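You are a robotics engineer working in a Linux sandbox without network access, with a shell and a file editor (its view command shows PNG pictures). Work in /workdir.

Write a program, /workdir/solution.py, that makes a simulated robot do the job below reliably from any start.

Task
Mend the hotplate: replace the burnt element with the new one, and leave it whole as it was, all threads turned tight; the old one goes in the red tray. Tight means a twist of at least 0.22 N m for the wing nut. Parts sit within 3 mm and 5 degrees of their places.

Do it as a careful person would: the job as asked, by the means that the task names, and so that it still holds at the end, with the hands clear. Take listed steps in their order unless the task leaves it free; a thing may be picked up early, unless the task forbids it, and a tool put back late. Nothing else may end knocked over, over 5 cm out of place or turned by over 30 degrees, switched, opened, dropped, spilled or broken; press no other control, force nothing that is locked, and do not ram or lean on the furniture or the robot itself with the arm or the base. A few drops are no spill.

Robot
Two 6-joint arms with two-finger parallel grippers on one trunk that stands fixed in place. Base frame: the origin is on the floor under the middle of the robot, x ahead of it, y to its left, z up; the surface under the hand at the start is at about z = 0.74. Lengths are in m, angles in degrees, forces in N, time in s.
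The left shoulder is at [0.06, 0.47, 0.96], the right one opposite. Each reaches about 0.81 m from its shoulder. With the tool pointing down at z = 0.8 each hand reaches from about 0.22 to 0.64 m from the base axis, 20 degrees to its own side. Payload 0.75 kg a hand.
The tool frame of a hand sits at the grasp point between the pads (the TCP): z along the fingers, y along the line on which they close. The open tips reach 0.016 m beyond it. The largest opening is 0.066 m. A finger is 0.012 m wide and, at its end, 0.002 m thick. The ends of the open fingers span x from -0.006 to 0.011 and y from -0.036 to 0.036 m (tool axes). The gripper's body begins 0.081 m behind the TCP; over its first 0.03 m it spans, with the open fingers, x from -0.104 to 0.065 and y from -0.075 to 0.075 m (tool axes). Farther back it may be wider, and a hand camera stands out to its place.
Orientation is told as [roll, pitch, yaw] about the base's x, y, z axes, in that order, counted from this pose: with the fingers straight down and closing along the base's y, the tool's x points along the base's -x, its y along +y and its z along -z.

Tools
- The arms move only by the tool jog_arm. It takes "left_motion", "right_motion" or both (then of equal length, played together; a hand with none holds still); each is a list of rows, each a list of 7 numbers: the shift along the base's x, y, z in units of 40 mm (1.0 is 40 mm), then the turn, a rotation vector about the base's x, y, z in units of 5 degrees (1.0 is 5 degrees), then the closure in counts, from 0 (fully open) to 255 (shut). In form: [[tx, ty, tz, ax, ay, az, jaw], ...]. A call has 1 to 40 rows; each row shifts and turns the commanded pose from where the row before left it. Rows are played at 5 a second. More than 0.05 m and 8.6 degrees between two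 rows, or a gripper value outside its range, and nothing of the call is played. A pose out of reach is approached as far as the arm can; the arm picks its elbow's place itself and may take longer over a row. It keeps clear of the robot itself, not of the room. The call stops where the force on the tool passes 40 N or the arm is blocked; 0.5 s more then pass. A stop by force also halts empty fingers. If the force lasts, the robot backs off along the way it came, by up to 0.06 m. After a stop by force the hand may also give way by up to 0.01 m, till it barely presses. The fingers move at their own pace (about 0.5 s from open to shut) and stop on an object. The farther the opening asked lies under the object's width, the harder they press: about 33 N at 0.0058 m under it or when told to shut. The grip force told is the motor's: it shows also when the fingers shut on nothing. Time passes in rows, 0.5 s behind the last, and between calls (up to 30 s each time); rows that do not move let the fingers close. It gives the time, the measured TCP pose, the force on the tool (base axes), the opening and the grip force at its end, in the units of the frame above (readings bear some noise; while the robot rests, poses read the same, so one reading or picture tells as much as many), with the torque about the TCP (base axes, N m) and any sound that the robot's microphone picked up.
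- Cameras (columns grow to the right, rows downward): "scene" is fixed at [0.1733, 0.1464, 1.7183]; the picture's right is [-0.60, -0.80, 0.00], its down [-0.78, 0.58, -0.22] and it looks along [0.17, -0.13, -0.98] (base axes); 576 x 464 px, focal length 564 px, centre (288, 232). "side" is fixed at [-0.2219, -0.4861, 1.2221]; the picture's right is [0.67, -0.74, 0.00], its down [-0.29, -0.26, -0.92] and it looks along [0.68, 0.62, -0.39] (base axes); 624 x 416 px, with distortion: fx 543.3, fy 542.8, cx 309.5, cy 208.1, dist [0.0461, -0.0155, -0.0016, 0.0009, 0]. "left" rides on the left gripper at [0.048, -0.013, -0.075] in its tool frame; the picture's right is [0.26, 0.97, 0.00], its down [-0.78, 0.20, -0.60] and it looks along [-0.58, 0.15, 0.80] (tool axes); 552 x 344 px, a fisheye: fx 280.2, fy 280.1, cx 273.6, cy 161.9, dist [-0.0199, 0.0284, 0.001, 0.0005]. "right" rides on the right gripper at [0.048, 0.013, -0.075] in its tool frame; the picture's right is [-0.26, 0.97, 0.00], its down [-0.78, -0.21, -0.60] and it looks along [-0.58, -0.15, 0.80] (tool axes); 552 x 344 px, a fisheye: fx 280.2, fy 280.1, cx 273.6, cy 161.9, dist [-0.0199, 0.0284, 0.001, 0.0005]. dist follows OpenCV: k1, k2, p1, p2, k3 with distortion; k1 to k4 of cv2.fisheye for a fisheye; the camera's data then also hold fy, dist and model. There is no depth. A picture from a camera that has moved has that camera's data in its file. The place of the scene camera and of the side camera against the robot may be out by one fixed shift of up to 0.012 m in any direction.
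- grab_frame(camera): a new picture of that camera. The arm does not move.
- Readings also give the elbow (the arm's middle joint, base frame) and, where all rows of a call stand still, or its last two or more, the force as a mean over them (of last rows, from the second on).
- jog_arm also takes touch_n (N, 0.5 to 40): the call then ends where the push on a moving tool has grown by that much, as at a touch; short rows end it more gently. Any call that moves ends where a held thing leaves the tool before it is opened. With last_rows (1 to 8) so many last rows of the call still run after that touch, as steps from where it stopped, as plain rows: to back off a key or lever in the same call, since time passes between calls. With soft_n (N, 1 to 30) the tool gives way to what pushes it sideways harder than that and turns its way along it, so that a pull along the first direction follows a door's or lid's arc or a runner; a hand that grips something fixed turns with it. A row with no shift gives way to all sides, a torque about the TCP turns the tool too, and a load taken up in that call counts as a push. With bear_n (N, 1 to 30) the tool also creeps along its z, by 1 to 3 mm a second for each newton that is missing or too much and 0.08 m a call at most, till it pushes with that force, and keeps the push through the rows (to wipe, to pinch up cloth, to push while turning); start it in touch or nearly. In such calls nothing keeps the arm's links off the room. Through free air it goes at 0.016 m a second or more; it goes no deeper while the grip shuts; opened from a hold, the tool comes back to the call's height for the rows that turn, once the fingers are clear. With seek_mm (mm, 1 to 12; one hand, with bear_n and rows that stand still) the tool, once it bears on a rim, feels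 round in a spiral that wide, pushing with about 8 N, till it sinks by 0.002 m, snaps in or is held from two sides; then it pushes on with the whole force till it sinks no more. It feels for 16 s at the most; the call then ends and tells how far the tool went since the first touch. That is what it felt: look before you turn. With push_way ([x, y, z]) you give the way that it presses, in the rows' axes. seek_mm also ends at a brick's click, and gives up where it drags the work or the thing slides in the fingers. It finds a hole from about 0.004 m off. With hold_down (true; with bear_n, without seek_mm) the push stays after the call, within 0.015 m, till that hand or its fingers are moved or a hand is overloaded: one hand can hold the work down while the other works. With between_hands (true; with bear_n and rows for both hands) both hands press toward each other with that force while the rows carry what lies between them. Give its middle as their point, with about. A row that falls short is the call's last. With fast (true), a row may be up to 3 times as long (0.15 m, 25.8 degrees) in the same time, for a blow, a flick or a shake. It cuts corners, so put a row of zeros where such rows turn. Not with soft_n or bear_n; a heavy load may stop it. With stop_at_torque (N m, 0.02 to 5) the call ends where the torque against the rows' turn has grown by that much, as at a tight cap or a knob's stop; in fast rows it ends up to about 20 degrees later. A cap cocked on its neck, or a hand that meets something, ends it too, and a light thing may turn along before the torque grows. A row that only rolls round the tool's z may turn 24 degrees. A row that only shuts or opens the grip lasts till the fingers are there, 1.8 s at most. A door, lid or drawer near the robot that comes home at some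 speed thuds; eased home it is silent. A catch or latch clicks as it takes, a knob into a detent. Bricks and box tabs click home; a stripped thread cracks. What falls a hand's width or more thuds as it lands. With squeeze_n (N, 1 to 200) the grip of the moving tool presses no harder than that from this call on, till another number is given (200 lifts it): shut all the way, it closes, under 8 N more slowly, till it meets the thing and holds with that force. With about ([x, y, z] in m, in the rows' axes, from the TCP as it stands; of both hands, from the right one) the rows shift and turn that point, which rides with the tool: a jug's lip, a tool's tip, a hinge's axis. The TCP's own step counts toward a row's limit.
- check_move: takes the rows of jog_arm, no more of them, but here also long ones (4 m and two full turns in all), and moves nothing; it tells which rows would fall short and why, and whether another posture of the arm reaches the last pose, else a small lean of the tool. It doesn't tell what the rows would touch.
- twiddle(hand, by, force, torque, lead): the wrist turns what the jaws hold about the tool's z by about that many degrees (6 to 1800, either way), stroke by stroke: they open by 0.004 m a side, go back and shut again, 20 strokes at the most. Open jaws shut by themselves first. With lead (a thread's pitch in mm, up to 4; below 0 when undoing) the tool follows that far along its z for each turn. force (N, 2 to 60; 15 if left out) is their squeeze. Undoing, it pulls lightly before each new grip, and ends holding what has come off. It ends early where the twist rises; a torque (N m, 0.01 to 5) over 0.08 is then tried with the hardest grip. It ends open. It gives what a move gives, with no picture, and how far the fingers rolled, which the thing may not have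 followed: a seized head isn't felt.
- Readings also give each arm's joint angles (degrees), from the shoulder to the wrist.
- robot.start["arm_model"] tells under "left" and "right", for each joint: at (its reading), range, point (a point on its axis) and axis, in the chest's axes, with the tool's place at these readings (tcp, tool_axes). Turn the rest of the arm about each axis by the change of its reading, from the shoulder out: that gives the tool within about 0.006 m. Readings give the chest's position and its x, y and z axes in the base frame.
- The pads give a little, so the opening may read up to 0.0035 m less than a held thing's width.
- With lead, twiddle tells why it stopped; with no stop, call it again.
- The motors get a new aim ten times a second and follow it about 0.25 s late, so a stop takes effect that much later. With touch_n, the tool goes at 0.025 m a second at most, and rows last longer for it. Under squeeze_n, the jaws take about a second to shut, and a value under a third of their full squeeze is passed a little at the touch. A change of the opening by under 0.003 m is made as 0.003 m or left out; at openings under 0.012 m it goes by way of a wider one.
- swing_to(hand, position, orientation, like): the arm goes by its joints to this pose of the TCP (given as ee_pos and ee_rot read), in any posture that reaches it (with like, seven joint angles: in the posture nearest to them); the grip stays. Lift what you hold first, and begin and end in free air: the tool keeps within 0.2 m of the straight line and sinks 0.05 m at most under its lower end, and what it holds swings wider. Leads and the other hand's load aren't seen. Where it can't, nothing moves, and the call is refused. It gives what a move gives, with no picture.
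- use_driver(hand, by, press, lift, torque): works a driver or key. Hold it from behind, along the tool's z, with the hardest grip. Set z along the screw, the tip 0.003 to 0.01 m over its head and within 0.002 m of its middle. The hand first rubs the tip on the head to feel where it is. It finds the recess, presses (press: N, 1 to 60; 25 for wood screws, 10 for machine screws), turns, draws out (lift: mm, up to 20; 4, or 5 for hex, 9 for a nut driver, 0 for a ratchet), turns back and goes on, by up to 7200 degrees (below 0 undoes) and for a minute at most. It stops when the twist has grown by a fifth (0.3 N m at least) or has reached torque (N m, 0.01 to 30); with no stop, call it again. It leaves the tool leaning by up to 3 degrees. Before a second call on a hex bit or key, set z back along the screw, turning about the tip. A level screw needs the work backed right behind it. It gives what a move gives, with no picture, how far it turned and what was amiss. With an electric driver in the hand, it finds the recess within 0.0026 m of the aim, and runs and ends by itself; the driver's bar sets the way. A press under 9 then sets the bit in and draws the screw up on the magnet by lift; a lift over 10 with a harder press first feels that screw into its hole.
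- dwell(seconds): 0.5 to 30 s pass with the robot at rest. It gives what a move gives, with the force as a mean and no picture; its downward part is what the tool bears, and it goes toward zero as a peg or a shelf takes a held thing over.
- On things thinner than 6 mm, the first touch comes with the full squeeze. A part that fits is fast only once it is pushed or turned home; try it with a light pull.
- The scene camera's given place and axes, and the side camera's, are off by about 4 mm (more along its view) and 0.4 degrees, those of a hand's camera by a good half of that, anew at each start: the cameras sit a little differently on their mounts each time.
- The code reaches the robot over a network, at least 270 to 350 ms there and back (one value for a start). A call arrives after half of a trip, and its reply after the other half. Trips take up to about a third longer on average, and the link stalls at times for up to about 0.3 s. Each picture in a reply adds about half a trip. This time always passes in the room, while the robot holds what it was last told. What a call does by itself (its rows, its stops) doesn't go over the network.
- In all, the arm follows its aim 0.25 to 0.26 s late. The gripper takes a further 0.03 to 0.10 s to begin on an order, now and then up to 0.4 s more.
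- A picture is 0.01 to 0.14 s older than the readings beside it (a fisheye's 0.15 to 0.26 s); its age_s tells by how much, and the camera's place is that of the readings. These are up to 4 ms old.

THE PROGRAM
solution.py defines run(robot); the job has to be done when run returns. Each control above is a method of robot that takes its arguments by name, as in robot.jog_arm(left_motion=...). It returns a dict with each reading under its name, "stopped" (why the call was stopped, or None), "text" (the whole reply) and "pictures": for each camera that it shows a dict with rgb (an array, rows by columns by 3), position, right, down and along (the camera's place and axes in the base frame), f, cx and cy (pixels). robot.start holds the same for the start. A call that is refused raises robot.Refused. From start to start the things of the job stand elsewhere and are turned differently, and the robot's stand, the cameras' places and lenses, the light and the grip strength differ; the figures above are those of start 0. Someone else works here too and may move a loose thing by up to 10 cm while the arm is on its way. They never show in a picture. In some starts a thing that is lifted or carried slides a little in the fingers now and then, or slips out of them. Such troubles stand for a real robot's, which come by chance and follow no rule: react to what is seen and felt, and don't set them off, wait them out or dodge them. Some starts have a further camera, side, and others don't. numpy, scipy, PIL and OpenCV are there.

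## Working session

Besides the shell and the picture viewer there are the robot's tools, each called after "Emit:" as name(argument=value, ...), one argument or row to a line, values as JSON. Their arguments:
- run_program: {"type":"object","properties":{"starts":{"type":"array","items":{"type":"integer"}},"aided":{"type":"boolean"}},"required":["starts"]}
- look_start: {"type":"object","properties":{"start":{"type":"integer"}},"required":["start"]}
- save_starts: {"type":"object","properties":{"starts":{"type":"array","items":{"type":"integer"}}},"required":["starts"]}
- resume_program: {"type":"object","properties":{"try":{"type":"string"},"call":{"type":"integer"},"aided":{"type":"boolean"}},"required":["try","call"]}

Start 0 reads:
t: 0.0
left_ee_pos: [0.4555, 0.3104, 1.0108]
left_ee_rot: [0.3, 0.6, -0.1]
left_contact_force: [-0.2, -0.5, -0.5]
left_moment: [-0.05, 0.02, 0.0]
left_grip_width: 0.0659
left_gripper_force: 0.1
left_joint angles: [22.0, 13.9, 0.0, 81.2, -0.1, 85.6, 21.9]
left_elbow: [0.18, 0.421, 1.237]
right_ee_pos: [0.287, -0.0404, 1.0617]
right_ee_rot: [-0.7, 0.4, 0.1]
right_contact_force: [0.4, 0.6, 0.1]
right_moment: [0.04, 0.02, -0.02]
right_grip_width: 0.0659
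right_gripper_force: 0.2
right_joint angles: [62.1, 28.6, 0.0, 48.6, 0.0, 103.6, 62.0]
right_elbow: [0.1521, -0.2969, 1.1951]
chest position: [0.0, 0.0002, 0.9601]
chest axes: [[1.0, 0.0, 0.0], [0.0, 1.0, 0.0], [0.0, 0.0, 1.0]]
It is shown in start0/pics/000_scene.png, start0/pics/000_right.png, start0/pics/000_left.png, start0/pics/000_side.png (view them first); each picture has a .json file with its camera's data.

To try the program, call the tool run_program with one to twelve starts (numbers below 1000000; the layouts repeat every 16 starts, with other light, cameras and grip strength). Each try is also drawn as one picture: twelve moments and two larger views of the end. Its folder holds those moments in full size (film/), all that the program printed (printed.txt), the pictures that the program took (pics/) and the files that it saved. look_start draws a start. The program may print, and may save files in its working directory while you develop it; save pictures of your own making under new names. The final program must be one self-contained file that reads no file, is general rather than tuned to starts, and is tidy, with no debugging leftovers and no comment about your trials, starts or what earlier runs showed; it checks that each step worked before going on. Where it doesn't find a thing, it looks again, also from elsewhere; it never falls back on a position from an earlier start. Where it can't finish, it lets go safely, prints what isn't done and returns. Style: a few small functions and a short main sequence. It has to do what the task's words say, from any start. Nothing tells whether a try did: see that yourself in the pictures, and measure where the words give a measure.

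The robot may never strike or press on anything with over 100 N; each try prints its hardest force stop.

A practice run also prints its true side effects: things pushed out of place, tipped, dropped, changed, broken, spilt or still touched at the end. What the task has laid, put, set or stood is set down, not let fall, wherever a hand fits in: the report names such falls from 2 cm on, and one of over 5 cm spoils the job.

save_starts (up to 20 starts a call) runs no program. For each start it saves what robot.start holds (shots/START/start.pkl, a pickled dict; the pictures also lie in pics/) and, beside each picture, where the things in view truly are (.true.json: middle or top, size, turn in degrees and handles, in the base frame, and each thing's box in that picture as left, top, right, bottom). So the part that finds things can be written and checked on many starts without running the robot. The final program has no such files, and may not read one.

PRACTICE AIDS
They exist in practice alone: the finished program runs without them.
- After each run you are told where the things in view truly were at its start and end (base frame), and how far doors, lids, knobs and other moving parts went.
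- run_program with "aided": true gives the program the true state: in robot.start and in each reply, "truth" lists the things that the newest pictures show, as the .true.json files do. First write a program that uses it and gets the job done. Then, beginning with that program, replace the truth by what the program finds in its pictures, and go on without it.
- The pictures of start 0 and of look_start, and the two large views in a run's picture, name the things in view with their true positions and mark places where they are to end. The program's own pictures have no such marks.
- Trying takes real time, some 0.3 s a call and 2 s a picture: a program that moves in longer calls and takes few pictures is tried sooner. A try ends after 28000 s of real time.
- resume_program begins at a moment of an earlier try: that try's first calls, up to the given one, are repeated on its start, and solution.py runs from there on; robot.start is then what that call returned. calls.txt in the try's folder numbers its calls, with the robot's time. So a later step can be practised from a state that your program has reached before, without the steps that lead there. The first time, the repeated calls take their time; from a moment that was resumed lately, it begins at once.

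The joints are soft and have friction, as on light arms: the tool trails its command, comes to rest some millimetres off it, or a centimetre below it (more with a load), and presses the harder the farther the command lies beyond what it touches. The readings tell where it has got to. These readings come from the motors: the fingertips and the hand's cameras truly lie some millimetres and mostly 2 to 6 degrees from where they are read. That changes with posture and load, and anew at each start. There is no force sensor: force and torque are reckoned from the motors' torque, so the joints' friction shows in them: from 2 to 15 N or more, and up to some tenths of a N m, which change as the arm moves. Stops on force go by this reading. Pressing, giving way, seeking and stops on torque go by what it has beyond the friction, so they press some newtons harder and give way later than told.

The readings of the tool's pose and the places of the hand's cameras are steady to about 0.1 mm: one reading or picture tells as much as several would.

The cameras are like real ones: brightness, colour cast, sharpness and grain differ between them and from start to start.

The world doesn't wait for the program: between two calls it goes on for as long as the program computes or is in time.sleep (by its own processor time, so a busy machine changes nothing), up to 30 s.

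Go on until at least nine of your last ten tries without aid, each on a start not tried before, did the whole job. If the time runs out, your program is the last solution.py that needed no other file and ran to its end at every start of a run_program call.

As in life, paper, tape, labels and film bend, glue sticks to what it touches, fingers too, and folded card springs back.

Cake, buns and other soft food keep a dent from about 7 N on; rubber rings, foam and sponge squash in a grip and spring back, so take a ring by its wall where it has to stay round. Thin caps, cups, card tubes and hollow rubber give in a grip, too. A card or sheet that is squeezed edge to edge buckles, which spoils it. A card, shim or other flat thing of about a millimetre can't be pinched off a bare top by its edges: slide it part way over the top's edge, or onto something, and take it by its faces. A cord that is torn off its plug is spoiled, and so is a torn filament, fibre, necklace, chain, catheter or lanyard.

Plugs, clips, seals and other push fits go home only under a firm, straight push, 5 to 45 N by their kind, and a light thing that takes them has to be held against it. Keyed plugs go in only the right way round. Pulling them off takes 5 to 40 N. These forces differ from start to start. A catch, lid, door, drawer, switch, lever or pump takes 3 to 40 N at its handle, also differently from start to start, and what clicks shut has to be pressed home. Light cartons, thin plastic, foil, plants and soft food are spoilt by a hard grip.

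```bash
cd /workdir; ls -laR . | head -50; cat start0/pics/*.json; nproc; free -g; python3 -c "import cv2, scipy, numpy; print(cv2.__version__, scipy.__version__, numpy.__version__)"; pip list 2>/dev/null
```

```text
.:
total 16
drwxr-xr-x  4 agent agent 4096 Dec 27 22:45 .
drwxr-xr-x 22 root  root  4096 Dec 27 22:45 ..
drwxr-xr-x  2 agent agent 4096 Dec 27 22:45 pics
drwxr-xr-x  3 agent agent 4096 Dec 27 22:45 start0

./pics:
total 8
drwxr-xr-x 2 agent agent 4096 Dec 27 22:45 .
drwxr-xr-x 4 agent agent 4096 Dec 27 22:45 ..

./start0:
total 12
drwxr-xr-x 3 agent agent 4096 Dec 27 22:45 .
drwxr-xr-x 4 agent agent 4096 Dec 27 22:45 ..
drwxr-xr-x 2 agent agent 4096 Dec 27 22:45 pics

./start0/pics:
total 1228
drwxr-xr-x 2 agent agent   4096 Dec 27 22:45 .
drwxr-xr-x 3 agent agent   4096 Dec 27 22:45 ..
-rw-r--r-- 1 agent agent    272 Jan  1  1970 000_left.json
-rw-r--r-- 1 agent agent 227200 Jan  1  1970 000_left.png
-rw-r--r-- 1 agent agent    273 Jan  1  1970 000_right.json
-rw-r--r-- 1 agent agent 264681 Jan  1  1970 000_right.png
-rw-r--r-- 1 agent agent    199 Jan  1  1970 000_scene.json
-rw-r--r-- 1 agent agent 376085 Jan  1  1970 000_scene.png
-rw-r--r-- 1 agent agent    278 Jan  1  1970 000_side.json
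-rw-r--r-- 1 agent agent 358266 Jan  1  1970 000_side.png
{"position": [0.4091, 0.2967, 1.0859], "right": [-0.2536, 0.9673, 0.0073], "down": [0.7817, 0.2005, 0.5906], "along": [0.5699, 0.1555, -0.8069], "f": 280.2, "cx": 273.6, "cy": 161.9, "fy": 280.1, "dist": [-0.0199, 0.0284, 0.001, 0.0005], "model": "fisheye", "age_s": 0.25}{"position": [0.2406, -0.0268, 1.1364], "right": [0.254, 0.9671, -0.013], "down": [0.7795, -0.1967, 0.5946], "along": [0.5725, -0.1612, -0.8039], "f": 280.2, "cx": 273.6, "cy": 161.9, "fy": 280.1, "dist": [-0.0199, 0.0284, 0.001, 0.0005], "model": "fisheye", "age_s": 0.24}{"position": [0.1733, 0.1464, 1.7183], "right": [-0.5991, -0.8007, 0.0], "down": [-0.7817, 0.5849, -0.2162], "along": [0.1731, -0.1295, -0.9764], "f": 564.1, "cx": 288.0, "cy": 232.0, "age_s": 0.077}{"position": [-0.2219, -0.4861, 1.2221], "right": [0.6701, -0.7423, 0.0], "down": [-0.2914, -0.263, -0.9197], "along": [0.6827, 0.6163, -0.3925], "f": 543.3, "cx": 309.5, "cy": 208.1, "fy": 542.8, "dist": [0.0461, -0.0155, -0.0016, 0.0009, 0], "model": "radial", "age_s": 0.038}2
               total        used        free      shared  buff/cache   available
Mem:               3           0           3           0           0           3
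Swap:              0           0           0
4.12.0 1.16.1 2.3.5
```

View /workdir/start0/pics/000_scene.png

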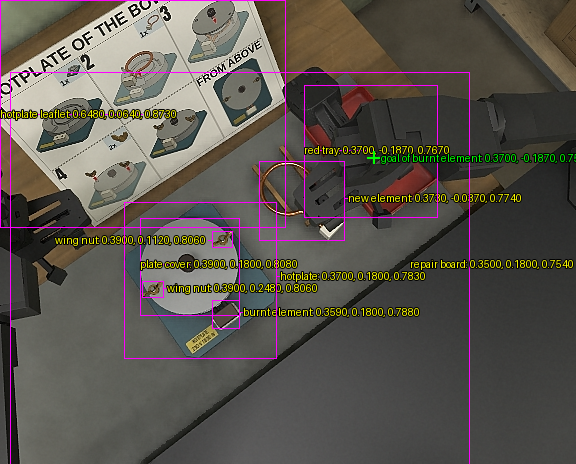

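View /workdir/start0/pics/000_right.png

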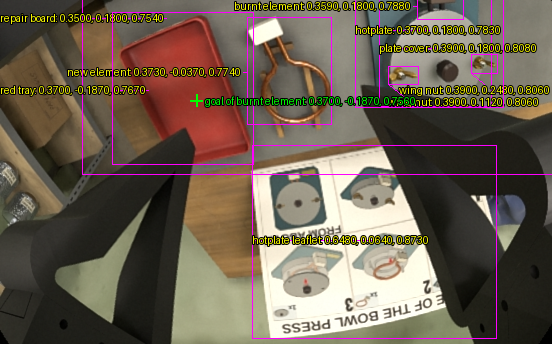

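View /workdir/start0/pics/000_left.png

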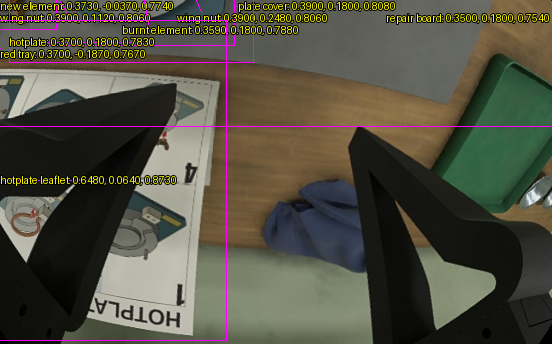

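View /workdir/start0/pics/000_side.png

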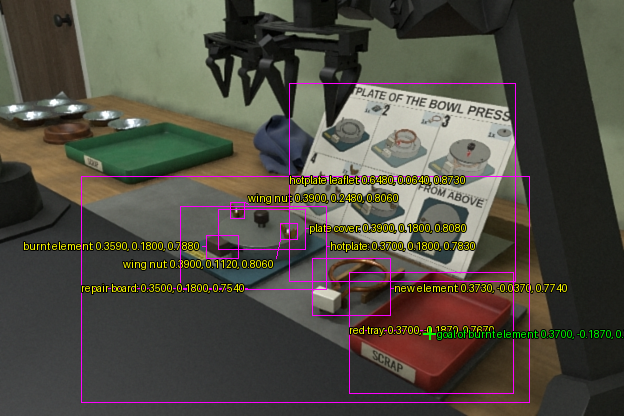

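Emit:
save_starts(
  starts=[0,1,2,3,4,5,6,7,8,9,10,11,12,13,14,15],
)

```text
shots/0: start.pkl, pics/000_scene.true.json, pics/000_right.true.json, pics/000_left.true.json, pics/000_side.true.json
shots/1: start.pkl, pics/000_scene.true.json, pics/000_right.true.json, pics/000_left.true.json, pics/000_side.true.json
shots/2: start.pkl, pics/000_scene.true.json, pics/000_right.true.json, pics/000_left.true.json, pics/000_side.true.json
shots/3: start.pkl, pics/000_scene.true.json, pics/000_right.true.json, pics/000_left.true.json, pics/000_side.true.json
shots/4: start.pkl, pics/000_scene.true.json, pics/000_right.true.json, pics/000_left.true.json, pics/000_side.true.json
shots/5: start.pkl, pics/000_scene.true.json, pics/000_right.true.json, pics/000_left.true.json, pics/000_side.true.json
shots/6: start.pkl, pics/000_scene.true.json, pics/000_right.true.json, pics/000_left.true.json, pics/000_side.true.json
shots/7: start.pkl, pics/000_scene.true.json, pics/000_right.true.json, pics/000_left.true.json, pics/000_side.true.json
shots/8: start.pkl, pics/000_scene.true.json, pics/000_right.true.json, pics/000_left.true.json, pics/000_side.true.json
shots/9: start.pkl, pics/000_scene.true.json, pics/000_right.true.json, pics/000_left.true.json, pics/000_side.true.json
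shots/10: start.pkl, pics/000_scene.true.json, pics/000_right.true.json, pics/000_left.true.json, pics/000_side.true.json
shots/11: start.pkl, pics/000_scene.true.json, pics/000_right.true.json, pics/000_left.true.json, pics/000_side.true.json
shots/12: start.pkl, pics/000_scene.true.json, pics/000_right.true.json, pics/000_left.true.json, pics/000_side.true.json
shots/13: start.pkl, pics/000_scene.true.json, pics/000_right.true.json, pics/000_left.true.json, pics/000_side.true.json
shots/14: start.pkl, pics/000_scene.true.json, pics/000_right.true.json, pics/000_left.true.json, pics/000_side.true.json
shots/15: start.pkl, pics/000_scene.true.json, pics/000_right.true.json, pics/000_left.true.json, pics/000_side.true.json
```

```bash
cd /workdir; ls -R shots/0 shots/1; for f in shots/0/pics/*.true.json; do echo $f; cat $f; echo; done; python3 -c "
import pickle
d=pickle.load(open('shots/0/start.pkl','rb'))
for k,v in d.items():
    if k=='pictures':
        for c,p in v.items(): print(c,{a:(b if a!='rgb' else b.shape) for a,b in p.items()})
    else: print(k,repr(v))
"
```

```text
shots/0:
pics
start.pkl

shots/0/pics:
000_left.json
000_left.png
000_left.true.json
000_right.json
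000_right.png
000_right.true.json
000_scene.json
000_scene.png
000_scene.true.json
000_side.json
000_side.png
000_side.true.json

shots/1:
pics
start.pkl

shots/1/pics:
000_left.json
000_left.png
000_left.true.json
000_right.json
000_right.png
000_right.true.json
000_scene.json
000_scene.png
000_scene.true.json
000_side.json
000_side.png
000_side.true.json
shots/0/pics/000_left.true.json
{"time_s": 0.0, "things": [{"name": "new element", "centre": [0.373, -0.037, 0.774], "size": [0.103, 0.164, 0.036], "yaw": -80.0, "tilt": 0, "foot_top_z": [0.756, 0.792], "box": [-35, -95, 56, 29]}, {"name": "plate cover", "centre": [0.39, 0.18, 0.808], "size": [0.16, 0.16, 0.035], "yaw": -90.0, "tilt": 0, "foot_top_z": [0.79, 0.825], "box": [31, -153, 234, 45]}, {"name": "wing nut", "centre": [0.39, 0.248, 0.806], "size": [0.038, 0.016, 0.022], "yaw": -90.0, "tilt": 0, "foot_top_z": [0.795, 0.817], "box": [177, -67, 226, -44]}, {"name": "wing nut", "centre": [0.39, 0.112, 0.806], "size": [0.038, 0.016, 0.022], "yaw": -90.0, "tilt": 0, "foot_top_z": [0.795, 0.817], "box": [41, -68, 91, -32]}, {"name": "burnt element", "centre": [0.359, 0.18, 0.788], "size": [0.103, 0.164, 0.036], "yaw": -90.0, "tilt": 0, "foot_top_z": [0.77, 0.806], "box": [122, -154, 174, -126]}, {"name": "hot tray", "top": [0.37, -0.187, 0.756], "size": [0.129, 0.214], "yaw": -90.0}, {"name": "hotplate", "centre": [0.37, 0.18, 0.783], "size": [0.184, 0.216, 0.062], "yaw": -90.0, "tilt": 0, "foot_top_z": [0.752, 0.814], "box": [9, -163, 253, 62]}, {"name": "repair board", "centre": [0.35, 0.18, 0.754], "size": [0.88, 0.35, 0.028], "yaw": -90.0, "tilt": 0, "foot_top_z": [0.74, 0.768], "box": [-51, -101, 594, 126]}, {"name": "red tray", "centre": [0.37, -0.187, 0.767], "size": [0.135, 0.22, 0.03], "yaw": -90.0, "tilt": 0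, "foot_top_z": [0.752, 0.782], "box": [-37, 7, -22, 35]}, {"name": "hotplate leaflet", "centre": [0.648, 0.064, 0.873], "size": [0.42, 0.193, 0.265], "yaw": -91.0, "tilt": 0, "foot_top_z": [0.74, 1.005], "box": [-35, 20, 226, 340]}]}
shots/0/pics/000_right.true.json
{"time_s": 0.0, "things": [{"name": "new element", "centre": [0.373, -0.037, 0.774], "size": [0.103, 0.164, 0.036], "yaw": -80.0, "tilt": 0, "foot_top_z": [0.756, 0.792], "box": [247, 17, 331, 124]}, {"name": "plate cover", "centre": [0.39, 0.18, 0.808], "size": [0.16, 0.16, 0.035], "yaw": -90.0, "tilt": 0, "foot_top_z": [0.79, 0.825], "box": [379, -3, 491, 106]}, {"name": "wing nut", "centre": [0.39, 0.248, 0.806], "size": [0.038, 0.016, 0.022], "yaw": -90.0, "tilt": 0, "foot_top_z": [0.795, 0.817], "box": [471, 54, 497, 73]}, {"name": "wing nut", "centre": [0.39, 0.112, 0.806], "size": [0.038, 0.016, 0.022], "yaw": -90.0, "tilt": 0, "foot_top_z": [0.795, 0.817], "box": [388, 66, 418, 84]}, {"name": "burnt element", "centre": [0.359, 0.18, 0.788], "size": [0.103, 0.164, 0.036], "yaw": -90.0, "tilt": 0, "foot_top_z": [0.77, 0.806], "box": [417, -23, 463, 19]}, {"name": "hot tray", "top": [0.37, -0.187, 0.756], "size": [0.129, 0.214], "yaw": -90.0}, {"name": "hotplate", "centre": [0.37, 0.18, 0.783], "size": [0.184, 0.216, 0.062], "yaw": -90.0, "tilt": 0, "foot_top_z": [0.752, 0.814], "box": [355, -54, 503, 107]}, {"name": "repair board", "centre": [0.35, 0.18, 0.754], "size": [0.88, 0.35, 0.028], "yaw": -90.0, "tilt": 0, "foot_top_z": [0.74, 0.768], "box": [82, -135, 599, 174]}, {"name": "red tray", "centre": [0.37, -0.187, 0.767], "size": [0.135, 0.22, 0.03], "yaw": -90.0, "tilt": 0, "foot_top_z": [0.752, 0.782], "box": [112, 12, 253, 164]}, {"name": "hotplate leaflet", "centre": [0.648, 0.064, 0.873], "size":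 [0.42, 0.193, 0.265], "yaw": -91.0, "tilt": 0, "foot_top_z": [0.74, 1.005], "box": [252, 145, 496, 338]}]}
shots/0/pics/000_scene.true.json
{"time_s": 0.0, "things": [{"name": "new element", "centre": [0.373, -0.037, 0.774], "size": [0.103, 0.164, 0.036], "yaw": -80.0, "tilt": 0, "foot_top_z": [0.756, 0.792], "box": [259, 161, 344, 240]}, {"name": "plate cover", "centre": [0.39, 0.18, 0.808], "size": [0.16, 0.16, 0.035], "yaw": -90.0, "tilt": 0, "foot_top_z": [0.79, 0.825], "box": [140, 218, 239, 315]}, {"name": "wing nut", "centre": [0.39, 0.248, 0.806], "size": [0.038, 0.016, 0.022], "yaw": -90.0, "tilt": 0, "foot_top_z": [0.795, 0.817], "box": [142, 281, 163, 297]}, {"name": "wing nut", "centre": [0.39, 0.112, 0.806], "size": [0.038, 0.016, 0.022], "yaw": -90.0, "tilt": 0, "foot_top_z": [0.795, 0.817], "box": [212, 231, 232, 247]}, {"name": "burnt element", "centre": [0.359, 0.18, 0.788], "size": [0.103, 0.164, 0.036], "yaw": -90.0, "tilt": 0, "foot_top_z": [0.77, 0.806], "box": [212, 300, 239, 328]}, {"name": "hot tray", "top": [0.37, -0.187, 0.756], "size": [0.129, 0.214], "yaw": -90.0}, {"name": "hotplate", "centre": [0.37, 0.18, 0.783], "size": [0.184, 0.216, 0.062], "yaw": -90.0, "tilt": 0, "foot_top_z": [0.752, 0.814], "box": [124, 202, 276, 358]}, {"name": "repair board", "centre": [0.35, 0.18, 0.754], "size": [0.88, 0.35, 0.028], "yaw": -90.0, "tilt": 0, "foot_top_z": [0.74, 0.768], "box": [10, 72, 469, 464]}, {"name": "red tray", "centre": [0.37, -0.187, 0.767], "size": [0.135, 0.22, 0.03], "yaw": -90.0, "tilt": 0, "foot_top_z": [0.752, 0.782], "box": [304, 85, 437, 217]}, {"name": "hotplate leaflet", "centre": [0.648, 0.064, 0.873], "size": [0.42, 0.193, 0.265], "yaw": -91.0, "tilt": 0, "foot_top_z": [0.74, 1.005], "box": [0, 0, 285, 227]}]}
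shots/0/pics/000_side.true.json
{"time_s": 0.0, "things": [{"name": "new element", "centre": [0.373, -0.037, 0.774], "size": [0.103, 0.164, 0.036], "yaw": -80.0, "tilt": 0, "foot_top_z": [0.756, 0.792], "box": [312, 258, 390, 315]}, {"name": "plate cover", "centre": [0.39, 0.18, 0.808], "size": [0.16, 0.16, 0.035], "yaw": -90.0, "tilt": 0, "foot_top_z": [0.79, 0.825], "box": [218, 209, 305, 249]}, {"name": "wing nut", "centre": [0.39, 0.248, 0.806], "size": [0.038, 0.016, 0.022], "yaw": -90.0, "tilt": 0, "foot_top_z": [0.795, 0.817], "box": [230, 202, 244, 218]}, {"name": "wing nut", "centre": [0.39, 0.112, 0.806], "size": [0.038, 0.016, 0.022], "yaw": -90.0, "tilt": 0, "foot_top_z": [0.795, 0.817], "box": [280, 223, 297, 239]}, {"name": "burnt element", "centre": [0.359, 0.18, 0.788], "size": [0.103, 0.164, 0.036], "yaw": -90.0, "tilt": 0, "foot_top_z": [0.77, 0.806], "box": [206, 235, 238, 258]}, {"name": "hot tray", "top": [0.37, -0.187, 0.756], "size": [0.129, 0.214], "yaw": -90.0}, {"name": "hotplate", "centre": [0.37, 0.18, 0.783], "size": [0.184, 0.216, 0.062], "yaw": -90.0, "tilt": 0, "foot_top_z": [0.752, 0.814], "box": [180, 206, 326, 289]}, {"name": "repair board", "centre": [0.35, 0.18, 0.754], "size": [0.88, 0.35, 0.028], "yaw": -90.0, "tilt": 0, "foot_top_z": [0.74, 0.768], "box": [81, 176, 529, 402]}, {"name": "red tray", "centre": [0.37, -0.187, 0.767], "size": [0.135, 0.22, 0.03], "yaw": -90.0, "tilt": 0, "foot_top_z": [0.752, 0.782], "box": [349, 272, 513, 393]}, {"name": "hotplate leaflet", "centre": [0.648, 0.064, 0.873], "size": [0.42, 0.193, 0.265], "yaw": -91.0, "tilt": 0, "foot_top_z": [0.74, 1.005], "box": [289, 83, 515, 281]}]}
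stopped None
text 't: 0.0\nleft_ee_pos: [0.4555, 0.3104, 1.0108]\nleft_ee_rot: [0.3, 0.6, -0.1]\nleft_contact_force: [-0.2, -0.5, -0.5]\nleft_moment: [-0.05, 0.02, 0.0]\nleft_grip_width: 0.0659\nleft_gripper_force: 0.1\nleft_joint angles: [22.0, 13.9, 0.0, 81.2, -0.1, 85.6, 21.9]\nleft_elbow: [0.18, 0.421, 1.237]\nright_ee_pos: [0.287, -0.0404, 1.0617]\nright_ee_rot: [-0.7, 0.4, 0.1]\nright_contact_force: [0.4, 0.6, 0.1]\nright_moment: [0.04, 0.02, -0.02]\nright_grip_width: 0.0659\nright_gripper_force: 0.2\nright_joint angles: [62.1, 28.6, 0.0, 48.6, 0.0, 103.6, 62.0]\nright_elbow: [0.1521, -0.2969, 1.1951]\nchest position: [0.0, 0.0002, 0.9601]\nchest axes: [[1.0, 0.0, 0.0], [0.0, 1.0, 0.0], [0.0, 0.0, 1.0]]'
t 0.0
left_ee_pos [0.4555, 0.3104, 1.0108]
left_ee_rot [0.3, 0.6, -0.1]
left_contact_force [-0.2, -0.5, -0.5]
left_moment [-0.05, 0.02, 0.0]
left_grip_width 0.0659
left_gripper_force 0.1
left_joint angles [22.0, 13.9, 0.0, 81.2, -0.1, 85.6, 21.9]
left_elbow [0.18, 0.421, 1.237]
right_ee_pos [0.287, -0.0404, 1.0617]
right_ee_rot [-0.7, 0.4, 0.1]
right_contact_force [0.4, 0.6, 0.1]
right_moment [0.04, 0.02, -0.02]
right_grip_width 0.0659
right_gripper_force 0.2
right_joint angles [62.1, 28.6, 0.0, 48.6, 0.0, 103.6, 62.0]
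right_elbow [0.1521, -0.2969, 1.1951]
chest position [0.0, 0.0002, 0.9601]
chest axes [[1.0, 0.0, 0.0], [0.0, 1.0, 0.0], [0.0, 0.0, 1.0]]
scene {'position': array([0.1733, 0.1464, 1.7183]), 'right': array([-0.5991, -0.8007,  0.    ]), 'down': array([-0.7817,  0.5849, -0.2162]), 'along': array([ 0.1731, -0.1295, -0.9764]), 'f': 564.1, 'cx': 288.0, 'cy': 232.0, 'age_s': 0.077, 'rgb': (464, 576, 3)}
right {'position': array([ 0.2406, -0.0268,  1.1364]), 'right': array([ 0.254 ,  0.9671, -0.013 ]), 'down': array([ 0.7795, -0.1967,  0.5946]), 'along': array([ 0.5725, -0.1612, -0.8039]), 'f': 280.2, 'cx': 273.6, 'cy': 161.9, 'fy': 280.1, 'dist': array([-0.0199,  0.0284,  0.001 ,  0.0005]), 'model': 'fisheye', 'age_s': 0.24, 'rgb': (344, 552, 3)}
left {'position': array([0.4091, 0.2967, 1.0859]), 'right': array([-0.2536,  0.9673,  0.0073]), 'down': array([0.7817, 0.2005, 0.5906]), 'along': array([ 0.5699,  0.1555, -0.8069]), 'f': 280.2, 'cx': 273.6, 'cy': 161.9, 'fy': 280.1, 'dist': array([-0.0199,  0.0284,  0.001 ,  0.0005]), 'model': 'fisheye', 'age_s': 0.25, 'rgb': (344, 552, 3)}
side {'position': array([-0.2219, -0.4861,  1.2221]), 'right': array([ 0.6701, -0.7423,  0.    ]), 'down': array([-0.2914, -0.263 , -0.9197]), 'along': array([ 0.6827,  0.6163, -0.3925]), 'f': 543.3, 'cx': 309.5, 'cy': 208.1, 'fy': 542.8, 'dist': array([ 0.0461, -0.0155, -0.0016,  0.0009,  0.    ]), 'model': 'radial', 'age_s': 0.038, 'rgb': (416, 624, 3)}
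arm_model {'left': {'at': [22.03, 13.89, 0.01, 81.18, -0.06, 85.61, 21.85], 'range': [[-175.0, 175.0], [-104.0, 70.0], [0.0, 0.0], [2.0, 178.0], [-175.0, 175.0], [-105.0, 126.0], [-175.0, 175.0]], 'point': [[0.06, 0.47, -0.0481], [0.06, 0.47, 0.0], [0.06, 0.47, 0.0], [0.1804, 0.4213, 0.2769], [0.365, 0.3466, 0.2593], [0.4574, 0.3092, 0.2504], [0.4563, 0.3098, 0.1457]], 'axis': [[0.0, 0.0, -1.0], [0.3751, 0.927, 0.0], [0.0, 0.0, 0.0], [0.3751, 0.927, 0.0], [-0.9234, 0.3736, 0.0883], [0.3751, 0.927, 0.0011], [0.0105, -0.0054, 0.9999]], 'slides': [False, False, False, False, False, False, False], 'tcp': [0.4554, 0.3103, 0.0507], 'tool_axes': [[-1.0, 0.0023, 0.0097], [0.0024, 1.0, 0.0054], [-0.0097, 0.0054, -0.9999]]}, 'right': {'at': [62.14, 28.62, 0.0, 48.58, 0.03, 103.6, 61.98], 'range': [[-175.0, 175.0], [-104.0, 70.0], [0.0, 0.0], [2.0, 178.0], [-175.0, 175.0], [-105.0, 126.0], [-175.0, 175.0]], 'point': [[0.06, -0.47, -0.048], [0.06, -0.47, 0.0], [0.06, -0.47, 0.0], [0.1516, -0.2968, 0.2348], [0.2427, -0.1243, 0.2792], [0.2883, -0.0381, 0.3013], [0.2876, -0.0394, 0.1966]], 'axis': [[0.0, 0.0, 1.0], [-0.8841, 0.4674, 0.0], [0.0, 0.0, 0.0], [-0.8841, 0.4674, 0.0], [0.4557, 0.8621, 0.2216], [-0.8841, 0.4673, 0.0005], [-0.0069, -0.012, -0.9999]], 'slides': [False, False, False, False, False, False, False], 'tcp': [0.287, -0.0405, 0.1016], 'tool_axes': [[-1.0, -0.002, 0.0062], [-0.0021, 0.9999, -0.012], [-0.0061, -0.012, -0.9999]]}}
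```

```bash
cd /workdir; mkdir -p dev tmp; cat > dev/summ.py <<'E'
import pickle, json, glob, numpy as np, cv2
ims=[]
for s in range(16):
    d=pickle.load(open(f'shots/{s}/start.pkl','rb'))
    T={}
    for f in sorted(glob.glob(f'shots/{s}/pics/*.true.json')):
        for t in json.load(open(f))['things']:
            T[(t['name'],tuple(t.get('centre',t.get('top'))))]=t
    print('==',s,list(d['pictures']), d['left_ee_pos'], d['left_ee_rot'],d['right_ee_pos'],d['right_ee_rot'],d['chest position'], d['arm_model']['left']['point'][1])
    p=d['pictures']['scene']; print('  scene',p['position'],p['along'],p['f'],p['rgb'].shape, p.get('dist'))
    p=d['pictures']['left']; print('  left',p['f'],p['rgb'].shape, p.get('dist'))
    for k in sorted(T):
        t=T[k]; print('   ',t['name'],k[1],t['size'],t['yaw'],t.get('foot_top_z'))
    ims.append(cv2.resize(d['pictures']['scene']['rgb'],(576,464)))
for i in range(0,16,4):
    m=np.vstack([np.hstack(ims[i:i+2]),np.hstack(ims[i+2:i+4])])
    cv2.imwrite(f'tmp/scene_{i}.png',m[...,::-1])
E
python3 dev/summ.py
```

```text
== 0 ['scene', 'right', 'left', 'side'] [0.4555, 0.3104, 1.0108] [0.3, 0.6, -0.1] [0.287, -0.0404, 1.0617] [-0.7, 0.4, 0.1] [0.0, 0.0002, 0.9601] [0.06, 0.47, 0.0]
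  scene [0.1733 0.1464 1.7183] [ 0.1731 -0.1295 -0.9764] 564.1 (464, 576, 3) None
  left 280.2 (344, 552, 3) [-0.0199  0.0284  0.001   0.0005]
    burnt element (0.359, 0.18, 0.788) [0.103, 0.164, 0.036] -90.0 [0.77, 0.806]
    hot tray (0.37, -0.187, 0.756) [0.129, 0.214] -90.0 None
    hotplate (0.37, 0.18, 0.783) [0.184, 0.216, 0.062] -90.0 [0.752, 0.814]
    hotplate leaflet (0.648, 0.064, 0.873) [0.42, 0.193, 0.265] -91.0 [0.74, 1.005]
    new element (0.373, -0.037, 0.774) [0.103, 0.164, 0.036] -80.0 [0.756, 0.792]
    plate cover (0.39, 0.18, 0.808) [0.16, 0.16, 0.035] -90.0 [0.79, 0.825]
    red tray (0.37, -0.187, 0.767) [0.135, 0.22, 0.03] -90.0 [0.752, 0.782]
    repair board (0.35, 0.18, 0.754) [0.88, 0.35, 0.028] -90.0 [0.74, 0.768]
    wing nut (0.39, 0.112, 0.806) [0.038, 0.016, 0.022] -90.0 [0.795, 0.817]
    wing nut (0.39, 0.248, 0.806) [0.038, 0.016, 0.022] -90.0 [0.795, 0.817]
== 1 ['scene', 'right', 'left', 'side'] [0.3696, 0.2498, 1.0833] [0.4, 0.5, 0.0] [0.3419, -0.0931, 1.0369] [-0.6, 0.5, 0.1] [-0.0, 0.0001, 0.9598] [0.06, 0.47, 0.0]
  scene [ 0.0728 -0.0793  1.7067] [ 0.3203  0.0884 -0.9432] 559.3 (464, 576, 3) None
  left 280.2 (344, 552, 3) [-0.0199  0.0284  0.001   0.0005]
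    burnt element (0.359, 0.13, 0.788) [0.103, 0.164, 0.036] -90.0 [0.77, 0.806]
    hot tray (0.37, -0.237, 0.756) [0.129, 0.214] -90.0 None
    hotplate (0.37, 0.13, 0.783) [0.184, 0.216, 0.062] -90.0 [0.752, 0.814]
    hotplate leaflet (0.677, 0.077, 0.873) [0.42, 0.193, 0.265] -94.0 [0.74, 1.005]
    new element (0.389, -0.09, 0.774) [0.103, 0.164, 0.036] -90.0 [0.756, 0.792]
    plate cover (0.39, 0.13, 0.808) [0.16, 0.16, 0.035] -90.0 [0.79, 0.825]
    red tray (0.37, -0.237, 0.767) [0.135, 0.22, 0.03] -90.0 [0.752, 0.782]
    repair board (0.35, 0.13, 0.754) [0.88, 0.35, 0.028] -90.0 [0.74, 0.768]
    wing nut (0.39, 0.062, 0.806) [0.038, 0.016, 0.022] -90.0 [0.795, 0.817]
    wing nut (0.39, 0.198, 0.806) [0.038, 0.016, 0.022] -90.0 [0.795, 0.817]
== 2 ['scene', 'right', 'left', 'side'] [0.3952, 0.3934, 1.0295] [0.1, 0.6, -0.1] [0.3537, -0.0161, 0.9962] [-0.8, 0.5, 0.1] [-0.0001, -0.0, 0.9601] [0.06, 0.47, 0.0]
  scene [ 0.1083 -0.0034  1.737 ] [ 0.2647  0.1074 -0.9583] 527.5 (464, 576, 3) None
  left 280.2 (344, 552, 3) [-0.0199  0.0284  0.001   0.0005]
    burnt element (0.359, 0.23, 0.788) [0.103, 0.164, 0.036] -90.0 [0.77, 0.806]
    hot tray (0.37, -0.137, 0.756) [0.129, 0.214] -90.0 None
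    hotplate (0.37, 0.23, 0.783) [0.184, 0.216, 0.062] -90.0 [0.752, 0.814]
    hotplate leaflet (0.667, 0.219, 0.873) [0.42, 0.193, 0.265] -91.0 [0.74, 1.005]
    new element (0.355, 0.017, 0.774) [0.103, 0.164, 0.036] -74.0 [0.756, 0.792]
    plate cover (0.39, 0.23, 0.808) [0.16, 0.16, 0.035] -90.0 [0.79, 0.825]
    red tray (0.37, -0.137, 0.767) [0.135, 0.22, 0.03] -90.0 [0.752, 0.782]
    repair board (0.35, 0.23, 0.754) [0.88, 0.35, 0.028] -90.0 [0.74, 0.768]
    wing nut (0.39, 0.162, 0.806) [0.038, 0.016, 0.022] -90.0 [0.795, 0.817]
    wing nut (0.39, 0.298, 0.806) [0.038, 0.016, 0.022] -90.0 [0.795, 0.817]
== 3 ['scene', 'right', 'left', 'side'] [0.3304, 0.2577, 1.0995] [0.3, 0.4, 0.0] [0.347, -0.0704, 0.9984] [-0.7, 0.5, 0.0] [-0.0001, -0.0001, 0.9601] [0.06, 0.47, 0.0]
  scene [0.1181 0.1552 1.6952] [ 0.2361 -0.1521 -0.9598] 578.9 (464, 576, 3) None
  left 280.2 (344, 552, 3) [-0.0199  0.0284  0.001   0.0005]
    burnt element (0.359, 0.18, 0.788) [0.103, 0.164, 0.036] -90.0 [0.77, 0.806]
    hot tray (0.37, -0.187, 0.756) [0.129, 0.214] -90.0 None
    hotplate (0.37, 0.18, 0.783) [0.184, 0.216, 0.062] -90.0 [0.752, 0.814]
    hotplate leaflet (0.66, 0.099, 0.873) [0.42, 0.193, 0.265] -92.0 [0.74, 1.005]
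    new element (0.389, -0.04, 0.774) [0.103, 0.164, 0.036] -90.0 [0.756, 0.792]
    plate cover (0.39, 0.18, 0.808) [0.16, 0.16, 0.035] -90.0 [0.79, 0.825]
    red tray (0.37, -0.187, 0.767) [0.135, 0.22, 0.03] -90.0 [0.752, 0.782]
    repair board (0.35, 0.18, 0.754) [0.88, 0.35, 0.028] -90.0 [0.74, 0.768]
    wing nut (0.39, 0.112, 0.806) [0.038, 0.016, 0.022] -90.0 [0.795, 0.817]
    wing nut (0.39, 0.248, 0.806) [0.038, 0.016, 0.022] -90.0 [0.795, 0.817]
== 4 ['scene', 'right', 'left', 'side'] [0.2635, 0.121, 1.0913] [0.6, 0.3, 0.0] [0.2841, -0.0583, 1.0562] [-0.7, 0.2, 0.0] [-0.0001, 0.0001, 0.96] [0.06, 0.47, 0.0]
  scene [0.5718 0.1982 1.7188] [-0.2175 -0.1716 -0.9609] 505.0 (464, 576, 3) None
  left 280.2 (344, 552, 3) [-0.0199  0.0284  0.001   0.0005]
    burnt element (0.359, 0.13, 0.788) [0.103, 0.164, 0.036] -90.0 [0.77, 0.806]
    hot tray (0.37, -0.237, 0.756) [0.129, 0.214] -90.0 None
    hotplate (0.37, 0.13, 0.783) [0.184, 0.216, 0.062] -90.0 [0.752, 0.814]
    new element (0.389, -0.09, 0.774) [0.103, 0.164, 0.036] -90.0 [0.756, 0.792]
    plate cover (0.39, 0.13, 0.808) [0.16, 0.16, 0.035] -90.0 [0.79, 0.825]
    red tray (0.37, -0.237, 0.767) [0.135, 0.22, 0.03] -90.0 [0.752, 0.782]
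    repair board (0.35, 0.13, 0.754) [0.88, 0.35, 0.028] -90.0 [0.74, 0.768]
    wing nut (0.39, 0.062, 0.806) [0.038, 0.016, 0.022] -90.0 [0.795, 0.817]
    wing nut (0.39, 0.198, 0.806) [0.038, 0.016, 0.022] -90.0 [0.795, 0.817]
== 5 ['scene', 'right', 'left', 'side'] [0.3122, 0.1679, 1.0766] [0.6, 0.5, 0.0] [0.2728, -0.0996, 1.0691] [-0.5, 0.2, 0.1] [0.0, -0.0002, 0.96] [0.06, 0.47, 0.0]
  scene [ 0.2401 -0.0278  1.7536] [ 0.1675  0.0483 -0.9847] 438.8 (464, 576, 3) None
  left 280.2 (344, 552, 3) [-0.0199  0.0284  0.001   0.0005]
    burnt element (0.409, 0.13, 0.788) [0.103, 0.164, 0.036] -90.0 [0.77, 0.806]
    hot tray (0.42, -0.237, 0.756) [0.129, 0.214] -90.0 None
    hotplate (0.42, 0.13, 0.783) [0.184, 0.216, 0.062] -90.0 [0.752, 0.814]
    new element (0.333, -0.061, 0.764) [0.103, 0.164, 0.036] -7.0 [0.74, 0.789]
    plate cover (0.44, 0.13, 0.808) [0.16, 0.16, 0.035] -90.0 [0.79, 0.825]
    red tray (0.42, -0.237, 0.767) [0.135, 0.22, 0.03] -90.0 [0.752, 0.782]
    repair board (0.4, 0.13, 0.754) [0.88, 0.35, 0.028] -90.0 [0.74, 0.768]
    wing nut (0.44, 0.062, 0.806) [0.038, 0.016, 0.022] -90.0 [0.795, 0.817]
    wing nut (0.44, 0.198, 0.806) [0.038, 0.016, 0.022] -90.0 [0.795, 0.817]
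== 6 ['scene', 'right', 'left', 'side'] [0.4137, 0.2806, 1.0244] [0.3, 0.5, -0.1] [0.3423, -0.0884, 0.9971] [-0.6, 0.4, 0.1] [-0.0, 0.0001, 0.96] [0.06, 0.47, 0.0]
  scene [ 0.2139 -0.1042  1.7358] [ 0.198   0.0974 -0.9753] 489.6 (464, 576, 3) None
  left 280.2 (344, 552, 3) [-0.0199  0.0284  0.001   0.0005]
    burnt element (0.409, 0.13, 0.788) [0.103, 0.164, 0.036] -90.0 [0.77, 0.806]
    hot tray (0.42, -0.237, 0.756) [0.129, 0.214] -90.0 None
    hotplate (0.42, 0.13, 0.783) [0.184, 0.216, 0.062] -90.0 [0.752, 0.814]
    hotplate leaflet (0.711, 0.135, 0.873) [0.42, 0.193, 0.265] -87.0 [0.74, 1.005]
    new element (0.471, -0.05, 0.771) [0.103, 0.164, 0.036] 104.0 [0.738, 0.803]
    plate cover (0.44, 0.13, 0.808) [0.16, 0.16, 0.035] -90.0 [0.79, 0.825]
    red tray (0.42, -0.237, 0.767) [0.135, 0.22, 0.03] -90.0 [0.752, 0.782]
    repair board (0.4, 0.13, 0.754) [0.88, 0.35, 0.028] -90.0 [0.74, 0.768]
    wing nut (0.44, 0.062, 0.806) [0.038, 0.016, 0.022] -90.0 [0.795, 0.817]
    wing nut (0.44, 0.198, 0.806) [0.038, 0.016, 0.022] -90.0 [0.795, 0.817]
== 7 ['scene', 'right', 'left', 'side'] [0.3189, 0.1545, 1.0333] [0.6, 0.4, 0.0] [0.3395, -0.0983, 0.9763] [-0.6, 0.4, 0.2] [0.0001, -0.0001, 0.96] [0.06, 0.47, 0.0]
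  scene [ 0.0483 -0.1186  1.7119] [ 0.338   0.1359 -0.9313] 563.9 (464, 576, 3) None
  left 280.2 (344, 552, 3) [-0.0199  0.0284  0.001   0.0005]
    burnt element (0.359, 0.13, 0.788) [0.103, 0.164, 0.036] -90.0 [0.77, 0.806]
    hot tray (0.37, -0.237, 0.756) [0.129, 0.214] -90.0 None
    hotplate (0.37, 0.13, 0.783) [0.184, 0.216, 0.062] -90.0 [0.752, 0.814]
    hotplate leaflet (0.647, 0.114, 0.873) [0.42, 0.193, 0.265] -96.0 [0.74, 1.005]
    new element (0.387, -0.053, 0.771) [0.103, 0.164, 0.036] -78.0 [0.738, 0.803]
    plate cover (0.39, 0.13, 0.808) [0.16, 0.16, 0.035] -90.0 [0.79, 0.825]
    red tray (0.37, -0.237, 0.767) [0.135, 0.22, 0.03] -90.0 [0.752, 0.782]
    repair board (0.35, 0.13, 0.754) [0.88, 0.35, 0.028] -90.0 [0.74, 0.768]
    wing nut (0.39, 0.062, 0.806) [0.038, 0.016, 0.022] -90.0 [0.795, 0.817]
    wing nut (0.39, 0.198, 0.806) [0.038, 0.016, 0.022] -90.0 [0.795, 0.817]
== 8 ['scene', 'right', 'left', 'side'] [0.4563, 0.31, 1.0064] [0.3, 0.6, 0.0] [0.2805, -0.0743, 1.0561] [-0.6, 0.4, 0.1] [0.0, 0.0001, 0.9599] [0.06, 0.47, 0.0]
  scene [ 0.2043 -0.022   1.722 ] [ 0.3313  0.1083 -0.9373] 634.7 (464, 576, 3) None
  left 280.2 (344, 552, 3) [-0.0199  0.0284  0.001   0.0005]
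    burnt element (0.459, 0.18, 0.788) [0.103, 0.164, 0.036] -90.0 [0.77, 0.806]
    hot tray (0.47, -0.187, 0.756) [0.129, 0.214] -90.0 None
    hotplate (0.47, 0.18, 0.783) [0.184, 0.216, 0.062] -90.0 [0.752, 0.814]
    hotplate leaflet (0.767, 0.13, 0.873) [0.42, 0.193, 0.265] -102.0 [0.74, 1.005]
    new element (0.496, 0.011, 0.77) [0.103, 0.164, 0.036] -86.0 [0.738, 0.803]
    plate cover (0.49, 0.18, 0.808) [0.16, 0.16, 0.035] -90.0 [0.79, 0.825]
    red tray (0.47, -0.187, 0.767) [0.135, 0.22, 0.03] -90.0 [0.752, 0.782]
    repair board (0.45, 0.18, 0.754) [0.88, 0.35, 0.028] -90.0 [0.74, 0.768]
    wing nut (0.49, 0.112, 0.806) [0.038, 0.016, 0.022] -90.0 [0.795, 0.817]
    wing nut (0.49, 0.248, 0.806) [0.038, 0.016, 0.022] -90.0 [0.795, 0.817]
== 9 ['scene', 'right', 'left', 'side'] [0.3133, 0.1649, 1.043] [0.5, 0.4, -0.1] [0.3303, -0.1282, 1.0334] [-0.6, 0.4, 0.0] [0.0001, 0.0, 0.9601] [0.06, 0.47, 0.0]
  scene [ 0.2292 -0.2474  1.6971] [ 0.1975  0.249  -0.9482] 558.7 (464, 576, 3) None
  left 280.2 (344, 552, 3) [-0.0199  0.0284  0.001   0.0005]
    burnt element (0.409, 0.08, 0.788) [0.103, 0.164, 0.036] -90.0 [0.77, 0.806]
    hot tray (0.42, -0.287, 0.756) [0.129, 0.214] -90.0 None
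    hotplate (0.42, 0.08, 0.783) [0.184, 0.216, 0.062] -90.0 [0.752, 0.814]
    new element (0.439, -0.14, 0.774) [0.103, 0.164, 0.036] -90.0 [0.756, 0.792]
    plate cover (0.44, 0.08, 0.808) [0.16, 0.16, 0.035] -90.0 [0.79, 0.825]
    red tray (0.42, -0.287, 0.767) [0.135, 0.22, 0.03] -90.0 [0.752, 0.782]
    repair board (0.4, 0.08, 0.754) [0.88, 0.35, 0.028] -90.0 [0.74, 0.768]
    wing nut (0.44, 0.012, 0.806) [0.038, 0.016, 0.022] -90.0 [0.795, 0.817]
    wing nut (0.44, 0.148, 0.806) [0.038, 0.016, 0.022] -90.0 [0.795, 0.817]
== 10 ['scene', 'right', 'left', 'side'] [0.3366, 0.1101, 0.9765] [0.6, 0.4, 0.0] [0.333, -0.1208, 1.0396] [-0.6, 0.4, 0.1] [0.0001, -0.0, 0.9601] [0.06, 0.47, 0.0]
  scene [ 0.2555 -0.1035  1.7419] [ 0.0912  0.0024 -0.9958] 562.0 (464, 576, 3) None
  left 280.2 (344, 552, 3) [-0.0199  0.0284  0.001   0.0005]
    burnt element (0.409, 0.08, 0.788) [0.103, 0.164, 0.036] -90.0 [0.77, 0.806]
    hot tray (0.42, -0.287, 0.756) [0.129, 0.214] -90.0 None
    hotplate (0.42, 0.08, 0.783) [0.184, 0.216, 0.062] -90.0 [0.752, 0.814]
    hotplate leaflet (0.688, -0.023, 0.873) [0.42, 0.193, 0.265] -89.0 [0.74, 1.005]
    new element (0.353, -0.092, 0.77) [0.103, 0.164, 0.036] -77.0 [0.738, 0.801]
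    plate cover (0.44, 0.08, 0.808) [0.16, 0.16, 0.035] -90.0 [0.79, 0.825]
    red tray (0.42, -0.287, 0.767) [0.135, 0.22, 0.03] -90.0 [0.752, 0.782]
    repair board (0.4, 0.08, 0.754) [0.88, 0.35, 0.028] -90.0 [0.74, 0.768]
    wing nut (0.44, 0.012, 0.806) [0.038, 0.016, 0.022] -90.0 [0.795, 0.817]
    wing nut (0.44, 0.148, 0.806) [0.038, 0.016, 0.022] -90.0 [0.795, 0.817]
== 11 ['scene', 'right', 'left', 'side'] [0.2835, 0.0604, 1.0457] [0.6, 0.4, 0.0] [0.4428, -0.3177, 1.034] [-0.2, 0.6, 0.1] [0.0001, -0.0, 0.9599] [0.06, 0.47, 0.0]
  scene [ 0.1124 -0.3511  1.6964] [ 0.2257  0.3051 -0.9252] 523.0 (464, 576, 3) None
  left 280.2 (344, 552, 3) [-0.0199  0.0284  0.001   0.0005]
    burnt element (0.359, 0.03, 0.788) [0.103, 0.164, 0.036] -90.0 [0.77, 0.806]
    hot tray (0.37, -0.337, 0.756) [0.129, 0.214] -90.0 None
    hotplate (0.37, 0.03, 0.783) [0.184, 0.216, 0.062] -90.0 [0.752, 0.814]
    hotplate leaflet (0.662, -0.021, 0.873) [0.42, 0.193, 0.265] -93.0 [0.74, 1.005]
    new element (0.389, -0.19, 0.774) [0.103, 0.164, 0.036] -90.0 [0.756, 0.792]
    plate cover (0.39, 0.03, 0.808) [0.16, 0.16, 0.035] -90.0 [0.79, 0.825]
    red tray (0.37, -0.337, 0.767) [0.135, 0.22, 0.03] -90.0 [0.752, 0.782]
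    repair board (0.35, 0.03, 0.754) [0.88, 0.35, 0.028] -90.0 [0.74, 0.768]
    wing nut (0.39, -0.038, 0.806) [0.038, 0.016, 0.022] -90.0 [0.795, 0.817]
    wing nut (0.39, 0.098, 0.806) [0.038, 0.016, 0.022] -90.0 [0.795, 0.817]
== 12 ['scene', 'right', 'left', 'side'] [0.426, 0.3529, 1.0179] [0.1, 0.6, 0.0] [0.348, -0.0628, 0.9751] [-0.7, 0.5, 0.1] [0.0001, -0.0001, 0.9599] [0.06, 0.47, 0.0]
  scene [ 0.2044 -0.07    1.7137] [ 0.2422  0.1299 -0.9615] 530.0 (464, 576, 3) None
  left 280.2 (344, 552, 3) [-0.0199  0.0284  0.001   0.0005]
    burnt element (0.459, 0.18, 0.788) [0.103, 0.164, 0.036] -90.0 [0.77, 0.806]
    hot tray (0.47, -0.187, 0.756) [0.129, 0.214] -90.0 None
    hotplate (0.47, 0.18, 0.783) [0.184, 0.216, 0.062] -90.0 [0.752, 0.814]
    hotplate leaflet (0.747, 0.098, 0.873) [0.42, 0.193, 0.265] -89.0 [0.74, 1.005]
    new element (0.498, -0.012, 0.774) [0.103, 0.164, 0.036] 175.0 [0.751, 0.798]
    plate cover (0.49, 0.18, 0.808) [0.16, 0.16, 0.035] -90.0 [0.79, 0.825]
    red tray (0.47, -0.187, 0.767) [0.135, 0.22, 0.03] -90.0 [0.752, 0.782]
    repair board (0.45, 0.18, 0.754) [0.88, 0.35, 0.028] -90.0 [0.74, 0.768]
    wing nut (0.49, 0.112, 0.806) [0.038, 0.016, 0.022] -90.0 [0.795, 0.817]
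    wing nut (0.49, 0.248, 0.806) [0.038, 0.016, 0.022] -90.0 [0.795, 0.817]
== 13 ['scene', 'right', 'left', 'side'] [0.3278, 0.1342, 1.0576] [0.6, 0.4, 0.0] [0.3246, -0.1413, 1.0276] [-0.5, 0.3, 0.1] [0.0001, 0.0, 0.9598] [0.06, 0.47, 0.0]
  scene [ 0.3698 -0.408   2.0745] [-0.0264  0.2608 -0.965 ] 637.4 (464, 576, 3) None
  left 280.2 (344, 552, 3) [-0.0199  0.0284  0.001   0.0005]
    burnt element (0.359, 0.08, 0.788) [0.103, 0.164, 0.036] -90.0 [0.77, 0.806]
    hot tray (0.37, -0.287, 0.756) [0.129, 0.214] -90.0 None
    hotplate (0.37, 0.08, 0.783) [0.184, 0.216, 0.062] -90.0 [0.752, 0.814]
    hotplate leaflet (0.669, 0.06, 0.873) [0.42, 0.193, 0.265] -94.0 [0.74, 1.005]
    new element (0.389, -0.14, 0.774) [0.103, 0.164, 0.036] -90.0 [0.756, 0.792]
    plate cover (0.39, 0.08, 0.808) [0.16, 0.16, 0.035] -90.0 [0.79, 0.825]
    red tray (0.37, -0.287, 0.767) [0.135, 0.22, 0.03] -90.0 [0.752, 0.782]
    repair board (0.35, 0.08, 0.754) [0.88, 0.35, 0.028] -90.0 [0.74, 0.768]
    wing nut (0.39, 0.012, 0.806) [0.038, 0.016, 0.022] -90.0 [0.795, 0.817]
    wing nut (0.39, 0.148, 0.806) [0.038, 0.016, 0.022] -90.0 [0.795, 0.817]
== 14 ['scene', 'right', 'left', 'side'] [0.4169, 0.4286, 1.0768] [0.0, 0.6, -0.1] [0.3532, -0.0193, 0.9745] [-0.7, 0.5, 0.1] [0.0001, -0.0001, 0.9601] [0.06, 0.47, 0.0]
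  scene [0.4897 0.124  1.762 ] [-0.1166 -0.0716 -0.9906] 455.5 (464, 576, 3) None
  left 280.2 (344, 552, 3) [-0.0199  0.0284  0.001   0.0005]
    burnt element (0.409, 0.23, 0.788) [0.103, 0.164, 0.036] -90.0 [0.77, 0.806]
    hot tray (0.42, -0.137, 0.756) [0.129, 0.214] -90.0 None
    hotplate (0.42, 0.23, 0.783) [0.184, 0.216, 0.062] -90.0 [0.752, 0.814]
    new element (0.439, 0.01, 0.774) [0.103, 0.164, 0.036] -90.0 [0.756, 0.792]
    plate cover (0.44, 0.23, 0.808) [0.16, 0.16, 0.035] -90.0 [0.79, 0.825]
    red tray (0.42, -0.137, 0.767) [0.135, 0.22, 0.03] -90.0 [0.752, 0.782]
    repair board (0.4, 0.23, 0.754) [0.88, 0.35, 0.028] -90.0 [0.74, 0.768]
    wing nut (0.44, 0.162, 0.806) [0.038, 0.016, 0.022] -90.0 [0.795, 0.817]
    wing nut (0.44, 0.298, 0.806) [0.038, 0.016, 0.022] -90.0 [0.795, 0.817]
== 15 ['scene', 'right', 'left', 'side'] [0.3456, 0.236, 1.0731] [0.4, 0.3, -0.1] [0.3457, -0.0766, 0.9757] [-0.6, 0.4, 0.1] [0.0, 0.0001, 0.9599] [0.06, 0.47, 0.0]
  scene [ 0.1716 -0.0364  1.7439] [ 0.1815 -0.0039 -0.9834] 568.3 (464, 576, 3) None
  left 280.2 (344, 552, 3) [-0.0199  0.0284  0.001   0.0005]
    burnt element (0.409, 0.13, 0.788) [0.103, 0.164, 0.036] -90.0 [0.77, 0.806]
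    hot tray (0.42, -0.237, 0.756) [0.129, 0.214] -90.0 None
    hotplate (0.42, 0.13, 0.783) [0.184, 0.216, 0.062] -90.0 [0.752, 0.814]
    hotplate leaflet (0.697, 0.055, 0.873) [0.42, 0.193, 0.265] -89.0 [0.74, 1.005]
    new element (0.342, -0.097, 0.772) [0.103, 0.164, 0.036] -94.0 [0.752, 0.792]
    plate cover (0.44, 0.13, 0.808) [0.16, 0.16, 0.035] -90.0 [0.79, 0.825]
    red tray (0.42, -0.237, 0.767) [0.135, 0.22, 0.03] -90.0 [0.752, 0.782]
    repair board (0.4, 0.13, 0.754) [0.88, 0.35, 0.028] -90.0 [0.74, 0.768]
    wing nut (0.44, 0.062, 0.806) [0.038, 0.016, 0.022] -90.0 [0.795, 0.817]
    wing nut (0.44, 0.198, 0.806) [0.038, 0.016, 0.022] -90.0 [0.795, 0.817]
```

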